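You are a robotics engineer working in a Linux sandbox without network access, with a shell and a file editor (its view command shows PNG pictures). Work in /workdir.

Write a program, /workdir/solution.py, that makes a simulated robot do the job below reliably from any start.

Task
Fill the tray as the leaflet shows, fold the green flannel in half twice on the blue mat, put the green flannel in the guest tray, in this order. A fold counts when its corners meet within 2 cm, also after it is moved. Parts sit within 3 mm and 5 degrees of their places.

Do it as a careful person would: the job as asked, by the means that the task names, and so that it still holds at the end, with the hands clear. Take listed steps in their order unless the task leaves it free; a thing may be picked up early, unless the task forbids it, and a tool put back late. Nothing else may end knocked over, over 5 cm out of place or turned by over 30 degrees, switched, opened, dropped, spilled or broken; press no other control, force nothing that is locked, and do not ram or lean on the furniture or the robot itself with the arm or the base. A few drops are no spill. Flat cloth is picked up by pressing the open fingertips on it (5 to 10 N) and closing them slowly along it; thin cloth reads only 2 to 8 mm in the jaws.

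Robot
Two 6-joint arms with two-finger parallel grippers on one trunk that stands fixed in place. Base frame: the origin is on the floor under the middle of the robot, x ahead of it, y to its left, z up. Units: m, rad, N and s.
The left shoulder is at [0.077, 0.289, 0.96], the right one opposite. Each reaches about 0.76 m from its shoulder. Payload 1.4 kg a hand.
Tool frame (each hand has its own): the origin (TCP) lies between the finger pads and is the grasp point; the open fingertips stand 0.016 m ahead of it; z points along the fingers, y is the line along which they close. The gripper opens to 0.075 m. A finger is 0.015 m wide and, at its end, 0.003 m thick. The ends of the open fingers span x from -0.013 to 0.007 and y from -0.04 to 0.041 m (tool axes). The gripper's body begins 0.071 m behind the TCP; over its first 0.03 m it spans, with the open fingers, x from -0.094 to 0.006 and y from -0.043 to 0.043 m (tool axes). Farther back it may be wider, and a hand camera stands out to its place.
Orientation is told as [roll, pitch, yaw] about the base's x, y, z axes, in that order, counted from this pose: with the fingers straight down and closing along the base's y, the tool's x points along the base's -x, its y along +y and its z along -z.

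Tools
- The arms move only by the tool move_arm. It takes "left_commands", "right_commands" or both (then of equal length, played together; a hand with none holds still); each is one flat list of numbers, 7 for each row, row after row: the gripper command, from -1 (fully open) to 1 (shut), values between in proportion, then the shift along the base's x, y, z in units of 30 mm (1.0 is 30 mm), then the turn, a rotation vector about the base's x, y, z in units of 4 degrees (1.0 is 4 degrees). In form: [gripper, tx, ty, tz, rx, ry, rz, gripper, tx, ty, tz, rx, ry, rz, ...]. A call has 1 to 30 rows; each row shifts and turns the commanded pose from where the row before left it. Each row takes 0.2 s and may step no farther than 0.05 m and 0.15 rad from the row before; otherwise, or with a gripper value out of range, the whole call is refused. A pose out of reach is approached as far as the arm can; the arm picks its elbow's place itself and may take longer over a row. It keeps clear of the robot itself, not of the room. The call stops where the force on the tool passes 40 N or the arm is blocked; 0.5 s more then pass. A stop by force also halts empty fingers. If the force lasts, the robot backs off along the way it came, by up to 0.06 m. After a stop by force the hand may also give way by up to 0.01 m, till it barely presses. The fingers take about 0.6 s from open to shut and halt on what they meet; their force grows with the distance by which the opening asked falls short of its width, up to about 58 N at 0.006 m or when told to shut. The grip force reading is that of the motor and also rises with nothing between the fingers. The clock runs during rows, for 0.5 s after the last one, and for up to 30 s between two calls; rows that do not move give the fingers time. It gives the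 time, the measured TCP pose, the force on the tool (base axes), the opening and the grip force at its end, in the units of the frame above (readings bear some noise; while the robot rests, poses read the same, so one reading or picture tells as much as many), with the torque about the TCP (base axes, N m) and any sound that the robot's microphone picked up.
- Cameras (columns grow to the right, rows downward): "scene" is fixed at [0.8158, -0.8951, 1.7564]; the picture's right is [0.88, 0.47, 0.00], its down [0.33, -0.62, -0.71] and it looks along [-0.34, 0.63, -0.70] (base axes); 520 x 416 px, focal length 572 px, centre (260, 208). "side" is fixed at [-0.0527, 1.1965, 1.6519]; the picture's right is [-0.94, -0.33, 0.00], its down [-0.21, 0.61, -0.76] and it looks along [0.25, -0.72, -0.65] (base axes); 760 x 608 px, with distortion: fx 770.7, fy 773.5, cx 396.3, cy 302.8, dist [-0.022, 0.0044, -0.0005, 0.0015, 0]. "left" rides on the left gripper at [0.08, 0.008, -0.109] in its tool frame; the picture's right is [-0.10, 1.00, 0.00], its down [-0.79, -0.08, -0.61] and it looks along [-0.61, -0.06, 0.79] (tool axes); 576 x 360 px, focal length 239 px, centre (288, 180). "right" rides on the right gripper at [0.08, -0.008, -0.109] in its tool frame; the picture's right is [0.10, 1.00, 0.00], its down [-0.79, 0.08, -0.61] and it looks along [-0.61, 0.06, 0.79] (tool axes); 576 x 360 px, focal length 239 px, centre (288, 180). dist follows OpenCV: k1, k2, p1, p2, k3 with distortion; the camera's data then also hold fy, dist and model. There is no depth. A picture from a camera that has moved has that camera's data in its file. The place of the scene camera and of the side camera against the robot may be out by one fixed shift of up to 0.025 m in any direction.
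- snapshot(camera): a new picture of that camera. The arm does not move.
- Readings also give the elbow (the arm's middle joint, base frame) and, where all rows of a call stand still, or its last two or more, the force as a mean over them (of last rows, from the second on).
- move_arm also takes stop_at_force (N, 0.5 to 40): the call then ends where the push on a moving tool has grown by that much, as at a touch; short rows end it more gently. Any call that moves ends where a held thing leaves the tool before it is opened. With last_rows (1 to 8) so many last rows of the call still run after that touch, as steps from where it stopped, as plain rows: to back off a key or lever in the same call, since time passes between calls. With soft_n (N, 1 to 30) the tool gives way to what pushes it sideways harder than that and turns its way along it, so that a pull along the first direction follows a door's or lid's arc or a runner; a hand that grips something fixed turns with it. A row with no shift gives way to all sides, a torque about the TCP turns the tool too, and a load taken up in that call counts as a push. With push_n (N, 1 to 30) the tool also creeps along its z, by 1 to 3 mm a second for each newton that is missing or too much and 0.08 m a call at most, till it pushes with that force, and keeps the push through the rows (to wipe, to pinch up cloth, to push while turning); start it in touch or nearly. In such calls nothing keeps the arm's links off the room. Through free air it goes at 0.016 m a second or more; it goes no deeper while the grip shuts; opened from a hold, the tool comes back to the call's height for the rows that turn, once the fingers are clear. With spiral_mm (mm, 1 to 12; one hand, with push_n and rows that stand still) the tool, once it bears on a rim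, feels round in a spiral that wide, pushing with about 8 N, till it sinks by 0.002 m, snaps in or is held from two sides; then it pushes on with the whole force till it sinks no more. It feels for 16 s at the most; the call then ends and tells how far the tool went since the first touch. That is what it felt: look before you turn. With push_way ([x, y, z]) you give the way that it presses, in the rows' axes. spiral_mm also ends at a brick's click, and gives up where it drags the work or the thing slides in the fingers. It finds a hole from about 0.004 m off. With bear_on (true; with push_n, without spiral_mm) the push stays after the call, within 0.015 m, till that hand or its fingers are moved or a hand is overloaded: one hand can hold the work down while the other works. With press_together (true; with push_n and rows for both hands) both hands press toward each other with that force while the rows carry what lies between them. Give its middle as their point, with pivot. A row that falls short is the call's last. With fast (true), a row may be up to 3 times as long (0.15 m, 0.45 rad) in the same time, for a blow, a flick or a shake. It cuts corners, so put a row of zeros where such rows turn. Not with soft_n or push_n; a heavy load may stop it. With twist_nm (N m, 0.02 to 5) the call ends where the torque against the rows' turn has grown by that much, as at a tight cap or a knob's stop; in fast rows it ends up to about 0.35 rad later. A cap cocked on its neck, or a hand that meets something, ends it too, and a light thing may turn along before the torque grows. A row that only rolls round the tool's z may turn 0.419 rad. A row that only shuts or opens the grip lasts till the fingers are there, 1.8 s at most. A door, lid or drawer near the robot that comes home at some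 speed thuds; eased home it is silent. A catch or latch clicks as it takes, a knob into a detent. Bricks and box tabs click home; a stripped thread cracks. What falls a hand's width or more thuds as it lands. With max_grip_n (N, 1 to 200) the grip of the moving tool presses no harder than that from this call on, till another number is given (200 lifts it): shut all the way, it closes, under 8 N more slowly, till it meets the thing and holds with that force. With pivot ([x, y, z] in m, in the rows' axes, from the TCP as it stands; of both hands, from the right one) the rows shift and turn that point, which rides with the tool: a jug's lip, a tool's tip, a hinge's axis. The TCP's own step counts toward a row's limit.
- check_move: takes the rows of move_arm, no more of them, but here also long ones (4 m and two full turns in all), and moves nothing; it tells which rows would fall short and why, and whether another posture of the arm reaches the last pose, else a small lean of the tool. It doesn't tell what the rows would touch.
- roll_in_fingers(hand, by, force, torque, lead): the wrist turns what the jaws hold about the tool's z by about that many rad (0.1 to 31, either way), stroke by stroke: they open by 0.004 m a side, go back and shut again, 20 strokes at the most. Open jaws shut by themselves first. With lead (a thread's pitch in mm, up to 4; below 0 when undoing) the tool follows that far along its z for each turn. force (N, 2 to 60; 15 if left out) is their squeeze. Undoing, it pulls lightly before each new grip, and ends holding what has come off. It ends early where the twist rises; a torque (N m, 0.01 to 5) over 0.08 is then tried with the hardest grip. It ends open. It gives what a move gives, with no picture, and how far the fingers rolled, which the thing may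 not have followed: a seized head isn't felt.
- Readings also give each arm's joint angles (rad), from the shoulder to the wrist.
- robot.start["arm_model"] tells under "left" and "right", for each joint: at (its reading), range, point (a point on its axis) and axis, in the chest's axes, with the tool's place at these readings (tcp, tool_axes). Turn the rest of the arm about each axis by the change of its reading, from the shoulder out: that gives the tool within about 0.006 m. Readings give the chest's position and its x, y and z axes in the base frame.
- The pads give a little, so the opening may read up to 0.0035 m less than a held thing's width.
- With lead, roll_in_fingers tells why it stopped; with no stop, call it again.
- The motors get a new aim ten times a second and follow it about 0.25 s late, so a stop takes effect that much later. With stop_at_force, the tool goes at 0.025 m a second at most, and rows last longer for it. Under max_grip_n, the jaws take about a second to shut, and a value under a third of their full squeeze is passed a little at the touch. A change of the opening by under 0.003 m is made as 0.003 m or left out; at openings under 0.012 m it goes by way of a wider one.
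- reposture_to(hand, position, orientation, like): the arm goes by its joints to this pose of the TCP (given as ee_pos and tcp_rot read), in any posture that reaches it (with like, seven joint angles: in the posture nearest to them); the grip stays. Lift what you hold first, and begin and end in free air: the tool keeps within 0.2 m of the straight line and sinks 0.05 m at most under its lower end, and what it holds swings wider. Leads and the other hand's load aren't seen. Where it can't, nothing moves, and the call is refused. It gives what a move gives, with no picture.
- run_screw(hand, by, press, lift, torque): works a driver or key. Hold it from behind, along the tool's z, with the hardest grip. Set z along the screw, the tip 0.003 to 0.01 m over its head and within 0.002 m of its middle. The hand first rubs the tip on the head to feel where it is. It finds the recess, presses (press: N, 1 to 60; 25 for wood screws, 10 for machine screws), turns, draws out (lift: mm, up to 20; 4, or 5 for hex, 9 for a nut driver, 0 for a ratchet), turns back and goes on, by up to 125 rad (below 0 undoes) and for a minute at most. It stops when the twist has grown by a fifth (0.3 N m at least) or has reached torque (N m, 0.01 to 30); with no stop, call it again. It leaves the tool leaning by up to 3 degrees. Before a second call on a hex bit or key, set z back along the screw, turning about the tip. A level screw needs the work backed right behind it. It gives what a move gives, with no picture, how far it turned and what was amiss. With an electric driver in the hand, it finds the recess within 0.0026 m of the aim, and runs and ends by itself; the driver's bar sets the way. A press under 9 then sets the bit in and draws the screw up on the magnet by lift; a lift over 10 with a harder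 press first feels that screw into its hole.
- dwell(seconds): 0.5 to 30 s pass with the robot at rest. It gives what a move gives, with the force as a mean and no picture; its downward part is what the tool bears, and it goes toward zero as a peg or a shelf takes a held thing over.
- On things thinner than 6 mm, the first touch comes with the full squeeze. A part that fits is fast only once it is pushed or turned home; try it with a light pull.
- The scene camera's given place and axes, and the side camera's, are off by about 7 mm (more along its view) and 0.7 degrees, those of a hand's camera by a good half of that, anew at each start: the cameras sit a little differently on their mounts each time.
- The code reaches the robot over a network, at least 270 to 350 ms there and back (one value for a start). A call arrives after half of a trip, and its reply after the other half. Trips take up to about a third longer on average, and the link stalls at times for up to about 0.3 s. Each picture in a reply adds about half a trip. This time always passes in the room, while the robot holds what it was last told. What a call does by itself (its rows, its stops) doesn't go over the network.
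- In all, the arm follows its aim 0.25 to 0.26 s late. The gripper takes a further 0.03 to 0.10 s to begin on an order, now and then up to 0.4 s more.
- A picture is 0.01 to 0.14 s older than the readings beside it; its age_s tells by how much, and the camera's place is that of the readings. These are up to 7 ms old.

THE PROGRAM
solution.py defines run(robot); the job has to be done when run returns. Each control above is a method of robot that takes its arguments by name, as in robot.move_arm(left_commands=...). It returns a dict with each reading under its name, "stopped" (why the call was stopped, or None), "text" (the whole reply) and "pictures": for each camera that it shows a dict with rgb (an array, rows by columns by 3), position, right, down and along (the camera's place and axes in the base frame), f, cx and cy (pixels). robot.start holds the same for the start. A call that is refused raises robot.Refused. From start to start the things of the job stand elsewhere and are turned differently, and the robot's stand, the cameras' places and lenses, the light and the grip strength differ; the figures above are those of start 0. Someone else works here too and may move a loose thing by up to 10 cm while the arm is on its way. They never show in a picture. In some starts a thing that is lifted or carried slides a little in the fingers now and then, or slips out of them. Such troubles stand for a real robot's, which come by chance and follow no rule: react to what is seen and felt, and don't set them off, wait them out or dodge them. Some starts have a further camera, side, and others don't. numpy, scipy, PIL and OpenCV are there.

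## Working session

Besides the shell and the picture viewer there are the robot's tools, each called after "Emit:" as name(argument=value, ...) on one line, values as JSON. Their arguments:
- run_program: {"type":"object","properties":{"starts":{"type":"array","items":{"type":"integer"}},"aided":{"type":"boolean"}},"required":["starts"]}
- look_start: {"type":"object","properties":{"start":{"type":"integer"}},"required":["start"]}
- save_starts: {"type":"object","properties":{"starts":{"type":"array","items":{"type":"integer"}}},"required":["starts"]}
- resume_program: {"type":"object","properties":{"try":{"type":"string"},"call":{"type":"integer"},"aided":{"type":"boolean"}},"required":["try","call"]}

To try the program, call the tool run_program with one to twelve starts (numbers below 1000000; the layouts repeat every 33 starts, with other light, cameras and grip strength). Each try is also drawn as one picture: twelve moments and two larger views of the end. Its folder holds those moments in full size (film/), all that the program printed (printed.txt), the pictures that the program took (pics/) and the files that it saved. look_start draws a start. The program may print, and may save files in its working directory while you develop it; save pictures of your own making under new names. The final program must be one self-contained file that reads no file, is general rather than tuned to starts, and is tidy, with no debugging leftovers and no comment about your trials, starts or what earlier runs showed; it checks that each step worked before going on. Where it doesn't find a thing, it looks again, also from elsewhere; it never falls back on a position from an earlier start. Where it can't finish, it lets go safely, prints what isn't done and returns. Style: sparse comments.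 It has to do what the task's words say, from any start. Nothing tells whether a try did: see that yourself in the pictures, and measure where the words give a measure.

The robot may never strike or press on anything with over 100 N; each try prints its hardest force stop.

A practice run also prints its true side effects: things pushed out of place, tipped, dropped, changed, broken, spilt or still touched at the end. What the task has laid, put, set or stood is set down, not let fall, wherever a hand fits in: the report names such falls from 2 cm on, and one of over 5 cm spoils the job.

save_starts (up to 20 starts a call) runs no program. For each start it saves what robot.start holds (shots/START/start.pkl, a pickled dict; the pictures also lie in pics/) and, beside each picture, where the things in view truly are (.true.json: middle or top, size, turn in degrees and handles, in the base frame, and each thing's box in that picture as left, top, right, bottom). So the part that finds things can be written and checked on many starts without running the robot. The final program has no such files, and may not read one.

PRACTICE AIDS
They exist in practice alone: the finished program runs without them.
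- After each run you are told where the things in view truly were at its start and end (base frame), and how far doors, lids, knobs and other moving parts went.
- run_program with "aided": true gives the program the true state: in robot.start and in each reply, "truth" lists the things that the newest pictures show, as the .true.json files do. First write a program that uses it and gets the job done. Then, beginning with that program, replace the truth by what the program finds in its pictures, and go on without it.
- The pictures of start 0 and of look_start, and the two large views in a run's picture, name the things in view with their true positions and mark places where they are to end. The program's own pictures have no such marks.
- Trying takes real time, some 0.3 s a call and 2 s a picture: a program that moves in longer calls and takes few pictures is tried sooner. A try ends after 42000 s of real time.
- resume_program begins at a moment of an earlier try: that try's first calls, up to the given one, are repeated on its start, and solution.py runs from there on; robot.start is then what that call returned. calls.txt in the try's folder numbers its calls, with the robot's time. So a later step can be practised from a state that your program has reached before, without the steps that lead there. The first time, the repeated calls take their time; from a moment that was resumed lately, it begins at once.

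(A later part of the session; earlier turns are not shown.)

```bash
cd /workdir; for s in 2 5 15 27; do echo == $s; grep -h "SURVEY\|TROUBLE\|length\|tail \|apex\|STOP\|laid\|top taken\|Error" runs/039_start$s/say.txt | sed -E 's/^\[([0-9]+) ([^]]*)\]/\1/; s/\| T \([^o]*open/o/' | cut -c1-120 | head -48; done
```

```text
== 2
32 SURVEY None 239 o 0.23
41 length 271 False o 0.12 | l 3 (-9,-18,-7) w7.1
41 TROUBLE no corner hangs clear [spread] o 0.12 | l 3 (-9,-18,-7) w7.1
52 SURVEY None 485 o 0.43
61 length 304 True o 0.15 | l 1 (-27,-26,-64) w4.3
65 tail (15,33) (978,208) True 1111100 o 0.34 | l 1 (-56,-25,-40) w4.3
66 STOP None ['right hand out of reach, approached as far as the arm can: row 6 (row 6: the arm would meet the other arm
67 STOP None ['right hand out of reach, approached as far as the arm can: row 1 (row 1: the arm would meet the other arm
68 STOP None ['right hand out of reach, approached as far as the arm can: row 2 (row 2: the arm would meet the other arm
70 STOP None ['right hand out of reach, approached as far as the arm can: row 1 (row 1: the arm would meet the other arm
70 TROUBLE the flannel is not in the fingers [spread take_tail take] o 0.34 | l 1 (-56,-25,-40) w4.3 | r 2 (-12,18,-80) 
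74 STOP None ['right hand out of reach, approached as far as the arm can: row 2 (row 2: the arm would meet the other arm
75 STOP None ['right hand out of reach, approached as far as the arm can: row 1 (row 1: the arm would meet the other arm
77 STOP None ['right hand out of reach, approached as far as the arm can: row 1 (row 1: the arm would meet the other arm
78 STOP None ['right hand out of reach, approached as far as the arm can: row 1 (row 1: the arm would meet the other arm
80 STOP None ['right hand out of reach, approached as far as the arm can: row 1 (row 1: the arm would meet the other arm
81 STOP None ['right hand out of reach, approached as far as the arm can: row 1 (row 1: the arm would meet the other arm
89 SURVEY None 401 o 0.38
98 length 352 False o 0.11 | l 2 (-61,-26,-30) w4.0
102 tail (69,-90) (169,986) True 0111111 o 0.27 | l 2 (-59,-41,-1) w3.7
105 tail (59,-53) (970,245) True 1111111 o 0.28 | l 2 (-63,-37,-4) w3.7
111 tail taken o 0.25 | l 2 (-65,-33,6) w3.7 | r 0 (-1,-1,-1) w7.1
118 apex (59,92) (913,407) True o 0.41 | r 0 (-3,4,-1) w6.5
118 TROUBLE the left hand cannot pinch the flannel where it lies [spread take_apex take] o 0.41 | r 0 (-3,4,-1) w6.5
127 SURVEY None 290 o 0.28
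131 STOP stopped in row 2 (left hand): the held thing left the tool; the commanded pose is now the measured one [] {'lef
137 length 196 True o 0.1 | l 3 (-6,-25,-31) w16.1
137 TROUBLE no corner hangs clear [spread] o 0.1 | l 3 (-6,-25,-31) w16.1
148 SURVEY None 250 o 0.23
157 TROUBLE the flannel does not hang from the hand [spread hanging_length] o 0.14 | l 0 (23,33,12) w9.3
168 SURVEY None 265 o 0.23
177 TROUBLE the flannel does not hang from the hand [spread hanging_length] o 0.15 | l 1 (16,31,-12) w9.9
188 SURVEY None 271 o 0.22
197 length 340 False o 0.1 | l 2 (34,73,-22) w6.2
201 tail (-36,30) (989,-147) True 1111111 o 0.25 | l 2 (62,22,-74) w5.9
207 tail taken o 0.21 | l 2 (56,18,-79) w5.9 | r 3 (27,-11,-12) w8.4
214 apex (142,197) (994,-108) False o 0.3 | r 3 (-16,-7,-30) w7.7
220 apex taken o 0.29 | l 1 (-4,0,-3) w7.1 | r 3 (-16,-8,-30) w7.7
230 SURVEY None 270 o 0.26
239 length 229 True o 0.12 | l 0 (7,-21,-15) w12.1
239 TROUBLE no corner hangs clear [spread] o 0.12 | l 0 (7,-21,-15) w12.1
250 SURVEY None 385 o 0.34
259 length 217 False o 0.14 | l 1 (-4,-4,-129) w7.4
259 TROUBLE no corner hangs clear [spread] o 0.14 | l 1 (-4,-4,-129) w7.4
270 SURVEY None 379 o 0.35
274 STOP stopped in row 7 (left hand): the held thing left the tool; the commanded pose is now the measured one [] {'lef
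280 length 274 True o 0.14 | l 1 (-9,-5,-32) w7.1
280 TROUBLE no corner hangs clear [spread] o 0.14 | l 1 (-9,-5,-32) w7.1
== 5
32 SURVEY None 273 o 0.26
41 length 370 False o 0.12 | l 2 (7,6,18) w3.3
45 tail (-13,1) (879,476) True 1111100 o 0.35 | l 2 (16,4,12) w3.3
51 tail taken o 0.33 | l 2 (15,5,12) w3.3 | r 0 (-1,6,2) w3.9
58 apex (117,146) (993,119) False o 0.36 | r 0 (-0,8,3) w2.5
64 apex taken o 0.36 | l 3 (37,69,-9) w7.6 | r 0 (0,8,4) w2.5
74 SURVEY None 564 o 0.52
83 length 337 False o 0.15 | l 1 (-46,17,-50) w5.3
87 tail (71,-117) (8,1000) True 0000100 o 0.33 | l 1 (-48,43,-4) w5.3
90 tail (83,3) (200,980) False 1000000 o 0.32 | l 1 (-54,36,-14) w5.3
96 tail (-42,-49) (752,660) False 1111111 o 0.32 | l 1 (-55,-36,-3) w5.3
102 tail (-48,-47) (591,806) False 1111111 o 0.43 | l 1 (8,66,3) w5.0
108 tail taken o 0.4 | l 1 (8,66,2) w5.0 | r 3 (15,-19,-1) w6.1
115 apex (20,150) (999,-32) True o 0.49 | r 3 (-4,-20,-7) w4.3
121 apex taken o 0.47 | l 0 (-1,3,1) w4.8 | r 3 (-3,-20,-7) w4.3
131 SURVEY None 800 o 0.77
140 length 373 False o 0.13 | l 0 (4,6,6) w8.5
144 tail (-13,-42) (677,736) False 1111110 o 0.28 | l 0 (7,5,5) w8.5
150 tail (-31,2) (894,449) True 1111100 o 0.3 | l 0 (-1,9,3) w7.9
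156 tail taken o 0.28 | l 0 (-1,10,4) w7.9 | r 2 (7,-12,-1) w6.6
163 apex (76,185) (980,-200) True o 0.34 | r 2 (-1,-10,-4) w6.1
169 apex taken o 0.33 | l 3 (0,-0,1) w5.0 | r 2 (-1,-11,-3) w6.1
179 SURVEY None 825 o 0.79
188 length 319 False o 0.14 | l 3 (8,10,12) w6.1
192 tail (-17,-54) (664,748) True 1111111 o 0.3 | l 3 (15,7,7) w4.6
198 tail taken o 0.27 | l 3 (15,6,7) w4.6 | r 1 (4,-6,13) w4.0
205 apex (117,129) (954,-298) False o 0.26 | r 1 (-10,-10,8) w4.0
211 apex taken o 0.26 | l 0 (7,0,17) w7.0 | r 1 (-9,-10,9) w4.0
221 SURVEY None 383 o 0.35
230 length 307 False o 0.13 | l 2 (10,34,-47) w3.6
234 tail (37,-97) (-29,1000) True 0011000 o 0.29 | l 2 (-5,25,-48) w3.4
237 tail (39,-11) (787,617) False 1110000 o 0.29 | l 2 (0,27,-48) w3.4
243 tail (-30,-14) (806,592) False 1111110 o 0.27 | l 2 (-11,41,-60) w2.9
249 tail (-12,-78) (570,822) False 1100000 o 0.34 | l 2 (50,-29,-65) w2.9
255 tail taken o 0.31 | l 2 (49,-29,-65) w2.9 | r 0 (5,3,-3) w10.9
262 apex (88,136) (996,-86) False o 0.37 | r 0 (13,2,-3) w10.0
266 STOP stopped in row 9 (left hand): the held thing left the tool; the commanded pose is now the measured one [] {'lef
269 apex taken o 0.35 | l 3 (33,21,-5) w4.3 | r 0 (14,2,-4) w10.0
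279 SURVEY None 439 o 0.41
288 length 184 True o 0.14 | l 1 (34,30,-78) w8.1
288 TROUBLE no corner hangs clear [spread] o 0.14 | l 1 (34,30,-78) w8.1
299 SURVEY None 345 o 0.31
308 length 265 False o 0.13 | l 1 (-37,-28,-113) w6.6
308 TROUBLE no corner hangs clear [spread] o 0.13 | l 1 (-37,-28,-113) w6.6
319 SURVEY None 444 o 0.42
328 length 382 True o 0.13 | l 0 (57,9,13) w3.7
332 tail (3,15) (996,93) True 1111100 o 0.23 | l 0 (59,5,-8) w3.6
336 STOP stopped in row 9 (right hand): the held thing left the tool; the commanded pose is now the measured one [] {'le
== 15
32 SURVEY None 274 o 0.24
41 length 295 False o 0.15 | l 3 (82,-26,-30) w4.4
45 tail (-29,-22) (731,683) True 1111110 o 0.33 | l 3 (71,5,-71) w4.4
51 tail taken o 0.31 | l 3 (72,6,-71) w4.4 | r 1 (-0,-36,2) w4.1
58 apex (88,103) (987,159) False o 0.45 | r 1 (-10,-31,-13) w4.1
58 TROUBLE the left hand cannot pinch the flannel where it lies [spread take_apex take] o 0.45 | r 1 (-10,-31,-13) w4.1
67 SURVEY None 433 o 0.41
76 length 373 True o 0.16 | l 3 (35,-40,24) w4.1
80 tail (4,50) (975,224) True 1000000 o 0.23 | l 3 (60,-9,-25) w4.1
86 tail taken o 0.22 | l 3 (60,-10,-25) w4.1 | r 1 (1,-6,2) w6.5
93 apex (81,183) (991,-136) True o 0.32 | r 1 (-5,-4,-1) w6.1
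99 apex taken o 0.33 | l 0 (-2,4,19) w2.7 | r 1 (-4,-4,-0) w6.1
109 SURVEY None 511 o 0.48
118 length 316 False o 0.12 | l 0 (57,78,-14) w7.5
122 tail (65,-45) (654,756) False 0000000 o 0.23 | l 0 (59,53,-65) w7.5
128 tail (26,-26) (689,725) True 1110000 o 0.23 | l 0 (-26,71,-68) w7.1
134 tail taken o 0.21 | l 0 (-25,71,-68) w7.1 | r 2 (3,-18,-0) w6.5
141 apex (96,243) (905,-425) False o 0.34 | r 2 (-4,-13,-6) w6.1
147 apex taken o 0.34 | l 3 (-1,7,1) w6.1 | r 2 (-4,-14,-6) w6.1
157 SURVEY None 356 o 0.33
166 length 139 True o 0.14 | l 1 (-39,34,-4) w10.5
166 TROUBLE no corner hangs clear [spread] o 0.14 | l 1 (-39,34,-4) w10.5
177 SURVEY None 270 o 0.21
181 STOP stopped in row 7 (left hand): the held thing left the tool; the commanded pose is now the measured one [] {'lef
187 length 172 False o 0.13 | l 2 (-39,-0,-28) w9.9
187 TROUBLE no corner hangs clear [spread] o 0.13 | l 2 (-39,-0,-28) w9.9
198 SURVEY None 312 o 0.27
207 length 334 True o 0.16 | l 3 (-2,-16,-27) w6.5
211 tail (-13,-2) (769,639) True 1111000 o 0.35 | l 3 (-22,-16,-17) w6.5
217 tail taken o 0.33 | l 3 (-22,-16,-17) w6.5 | r 1 (3,-10,3) w3.7
224 apex (108,145) (999,-37) False o 0.29 | r 1 (-4,-7,1) w3.7
230 apex taken o 0.27 | l 0 (15,11,-12) w7.8 | r 1 (-5,-8,1) w3.7
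240 SURVEY None 336 o 0.31
249 length 340 False o 0.15 | l 2 (19,93,-46) w4.4
253 tail (21,-41) (804,595) False 0011100 o 0.29 | l 2 (31,58,-92) w4.4
259 tail (43,-27) (564,825) False 1000000 o 0.25 | l 2 (-53,65,-81) w4.4
265 tail (-32,-12) (773,634) False 1111110 o 0.24 | l 2 (75,2,-91) w4.4
271 tail taken o 0.23 | l 2 (77,5,-89) w4.4 | r 0 (-18,-0,7) w3.4
278 apex (42,141) (983,183) False o 0.54 | r 0 (-19,14,4) w3.4
284 apex taken o 0.54 | l 1 (-3,-7,-0) w4.8 | r 0 (-17,17,1) w3.4
294 SURVEY [(339,287) (326,609)] 566 o 0.54
308 laid [None (317,548)] o 0.44 | l 2 (-2,-12,-1) w3.4 | r 3 (-1,-8,-0) w7.1
312 laid [None (323,545)] o 0.42 | l 2 (-2,-12,-1) w3.4 | r 3 (-1,-9,-0) w6.8
316 laid [None (317,548)] o 0.44 | l 2 (-1,-12,-1) w3.4 | r 3 (-2,-8,-1) w6.8
316 TROUBLE the lower half does not lie flat [one_round fold_once] o 0.44 | l 2 (-1,-12,-1) w3.4 | r 3 (-2,-8,-1) w6.8
327 SURVEY None 601 o 0.56
336 length 235 False o 0.14 | l 3 (-21,18,-131) w4.4
336 TROUBLE no corner hangs clear [spread] o 0.14 | l 3 (-21,18,-131) w4.4
== 27
32 SURVEY None 233 o 0.22
41 length 334 False o 0.14 | l 3 (67,78,-23) w2.9
45 tail (-35,-17) (638,770) False 1111100 o 0.26 | l 2 (22,18,-98) w2.9
51 tail (43,-31) (625,781) True 0110000 o 0.27 | l 2 (11,21,-97) w2.9
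54 tail (68,-29) (518,855) True 0000000 o 0.29 | l 2 (9,18,-98) w2.9
60 tail (12,24) (708,706) True 1000000 o 0.25 | l 2 (24,-12,-94) w2.5
66 tail taken o 0.22 | l 2 (0,-11,-104) w2.5 | r 0 (4,-19,-2) w5.0
73 apex (16,94) (991,130) False o 0.31 | r 0 (-5,-15,-4) w4.7
79 apex taken o 0.32 | l 1 (-1,-15,29) w4.0 | r 0 (-4,-15,-5) w4.7
89 SURVEY None 559 o 0.51
98 length 322 False o 0.15 | l 3 (-44,34,-47) w4.0
102 tail (16,-99) (534,846) False 0001000 o 0.43 | l 3 (-30,54,-3) w4.0
108 tail (5,-13) (836,549) False 1111100 o 0.31 | l 3 (-55,-37,-14) w4.0
114 tail (28,-77) (392,920) True 1100000 o 0.44 | l 3 (19,58,-11) w4.0
120 tail taken o 0.43 | l 3 (23,57,-10) w4.0 | r 1 (-10,-9,0) w12.2
127 apex (52,101) (967,254) True o 0.33 | r 1 (-3,-13,1) w4.3
133 apex taken o 0.33 | l 0 (-5,-13,3) w4.0 | r 1 (-4,-13,2) w4.3
143 SURVEY [(330,247) (325,540)] 611 o 0.59
150 STOP stopped in row 8 (right hand): the held thing left the tool; the commanded pose is now the measured one [] {'le
158 laid [None (306,581)] o 0.52 | l 3 (-0,8,-3) w4.7 | r 2 (-6,-19,2) w4.7
162 laid [None (276,571)] o 0.55 | l 3 (-0,8,-3) w4.7 | r 2 (-5,-20,2) w4.7
166 laid [None (277,573)] o 0.55 | l 3 (-0,8,-2) w4.7 | r 2 (-5,-20,3) w4.7
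166 TROUBLE the lower half does not lie flat [one_round fold_once] o 0.55 | l 3 (-0,8,-2) w4.7 | r 2 (-5,-20,3) w4.7
177 SURVEY [(265,281) (277,575)] 747 o 0.71
191 laid [None (273,587)] o 0.56 | l 0 (-0,11,-0) w4.0 | r 1 (-6,-5,15) w3.2
195 laid [None (278,598)] o 0.58 | l 0 (-0,12,-1) w4.0 | r 1 (-7,-5,15) w3.2
199 laid [None (275,594)] o 0.58 | l 0 (-0,12,-0) w4.0 | r 1 (-7,-5,15) w3.2
199 TROUBLE the lower half does not lie flat [one_round fold_once] o 0.58 | l 0 (-0,12,-0) w4.0 | r 1 (-7,-5,15) w3.2
210 SURVEY None 720 o 0.7
219 length 343 False o 0.12 | l 2 (-60,9,-81) w4.0
223 tail (45,-98) (618,786) False 0010000 o 0.26 | l 2 (-60,10,-60) w3.6
229 tail (56,25) (736,677) False 0000000 o 0.28 | l 2 (-13,-88,-33) w3.6
235 tail (-78,-20) (338,941) False 0111000 o 0.34 | l 2 (13,69,-43) w4.0
238 tail (-36,92) (834,551) False 0000000 o 0.33 | l 2 (16,68,-44) w4.0
244 tail (-39,-80) (640,768) False 0100011 o 0.3 | l 2 (-64,-1,-56) w3.6
247 tail (29,5) (663,749) False 1000000 o 0.32 | l 2 (-77,34,-41) w3.6
253 tail taken o 0.29 | l 2 (-75,32,-43) w3.6 | r 0 (-1,-46,14) w3.2
260 apex (30,126) (989,149) True o 0.42 | r 0 (-19,-44,6) w2.5
266 apex taken o 0.44 | l 1 (-1,-4,2) w5.0 | r 0 (-20,-43,6) w2.5
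276 SURVEY None 712 o 0.67
285 length 334 False o 0.13 | l 1 (-16,-2,-22) w3.6
289 tail (1,-81) (591,807) True 0000000 o 0.31 | l 1 (-26,3,-3) w3.6
295 tail (-2,101) (999,42) True 0000000 o 0.29 | l 1 (-7,-25,-5) w3.6
301 tail (-56,11) (998,-67) True 1111110 o 0.31 | l 1 (-13,24,-5) w3.6
307 tail taken o 0.3 | l 1 (-14,25,-5) w3.6 | r 3 (-0,5,9) w2.5
314 apex (65,125) (999,49) False o 0.39 | r 3 (-5,3,7) w2.5
320 apex taken o 0.38 | l 0 (29,14,-9) w4.7 | r 3 (-5,4,8) w2.5
330 SURVEY None 530 o 0.49
```

```bash
cd /workdir; wc -l src/*.py; ls runs | tail -15
```

```text
   135 src/cam.py
   384 src/cloth.py
    58 src/dev.py
   418 src/fill.py
   242 src/kin.py
   149 src/outline.py
    38 src/p1.py
    32 src/p2.py
   354 src/parts.py
   186 src/plan.py
    25 src/q0.py
     5 src/q1.py
    20 src/q2.py
    13 src/q3.py
   363 src/rig.py
    30 src/setup.py
   278 src/world.py
    16 src/x1.py
    40 src/x2.py
   180 src/x3.py
    18 src/x3b.py
    42 src/x4.py
    25 src/x5.py
    21 src/x6.py
    24 src/x7.py
    45 src/x_base.py
    62 src/y0.py
    43 src/y1.py
    23 src/y2.py
    34 src/y3.py
    35 src/z0.py
    42 src/z1.py
    20 src/z2.py
    25 src/z3.py
    40 src/z4.py
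    45 src/z5.py
   147 src/z6.py
  3657 total
036_start31
037_start31
038_start31
039_start0
039_start10
039_start11
039_start15
039_start18
039_start2
039_start27
039_start31
039_start4
039_start5
039_start6
039_start9
```

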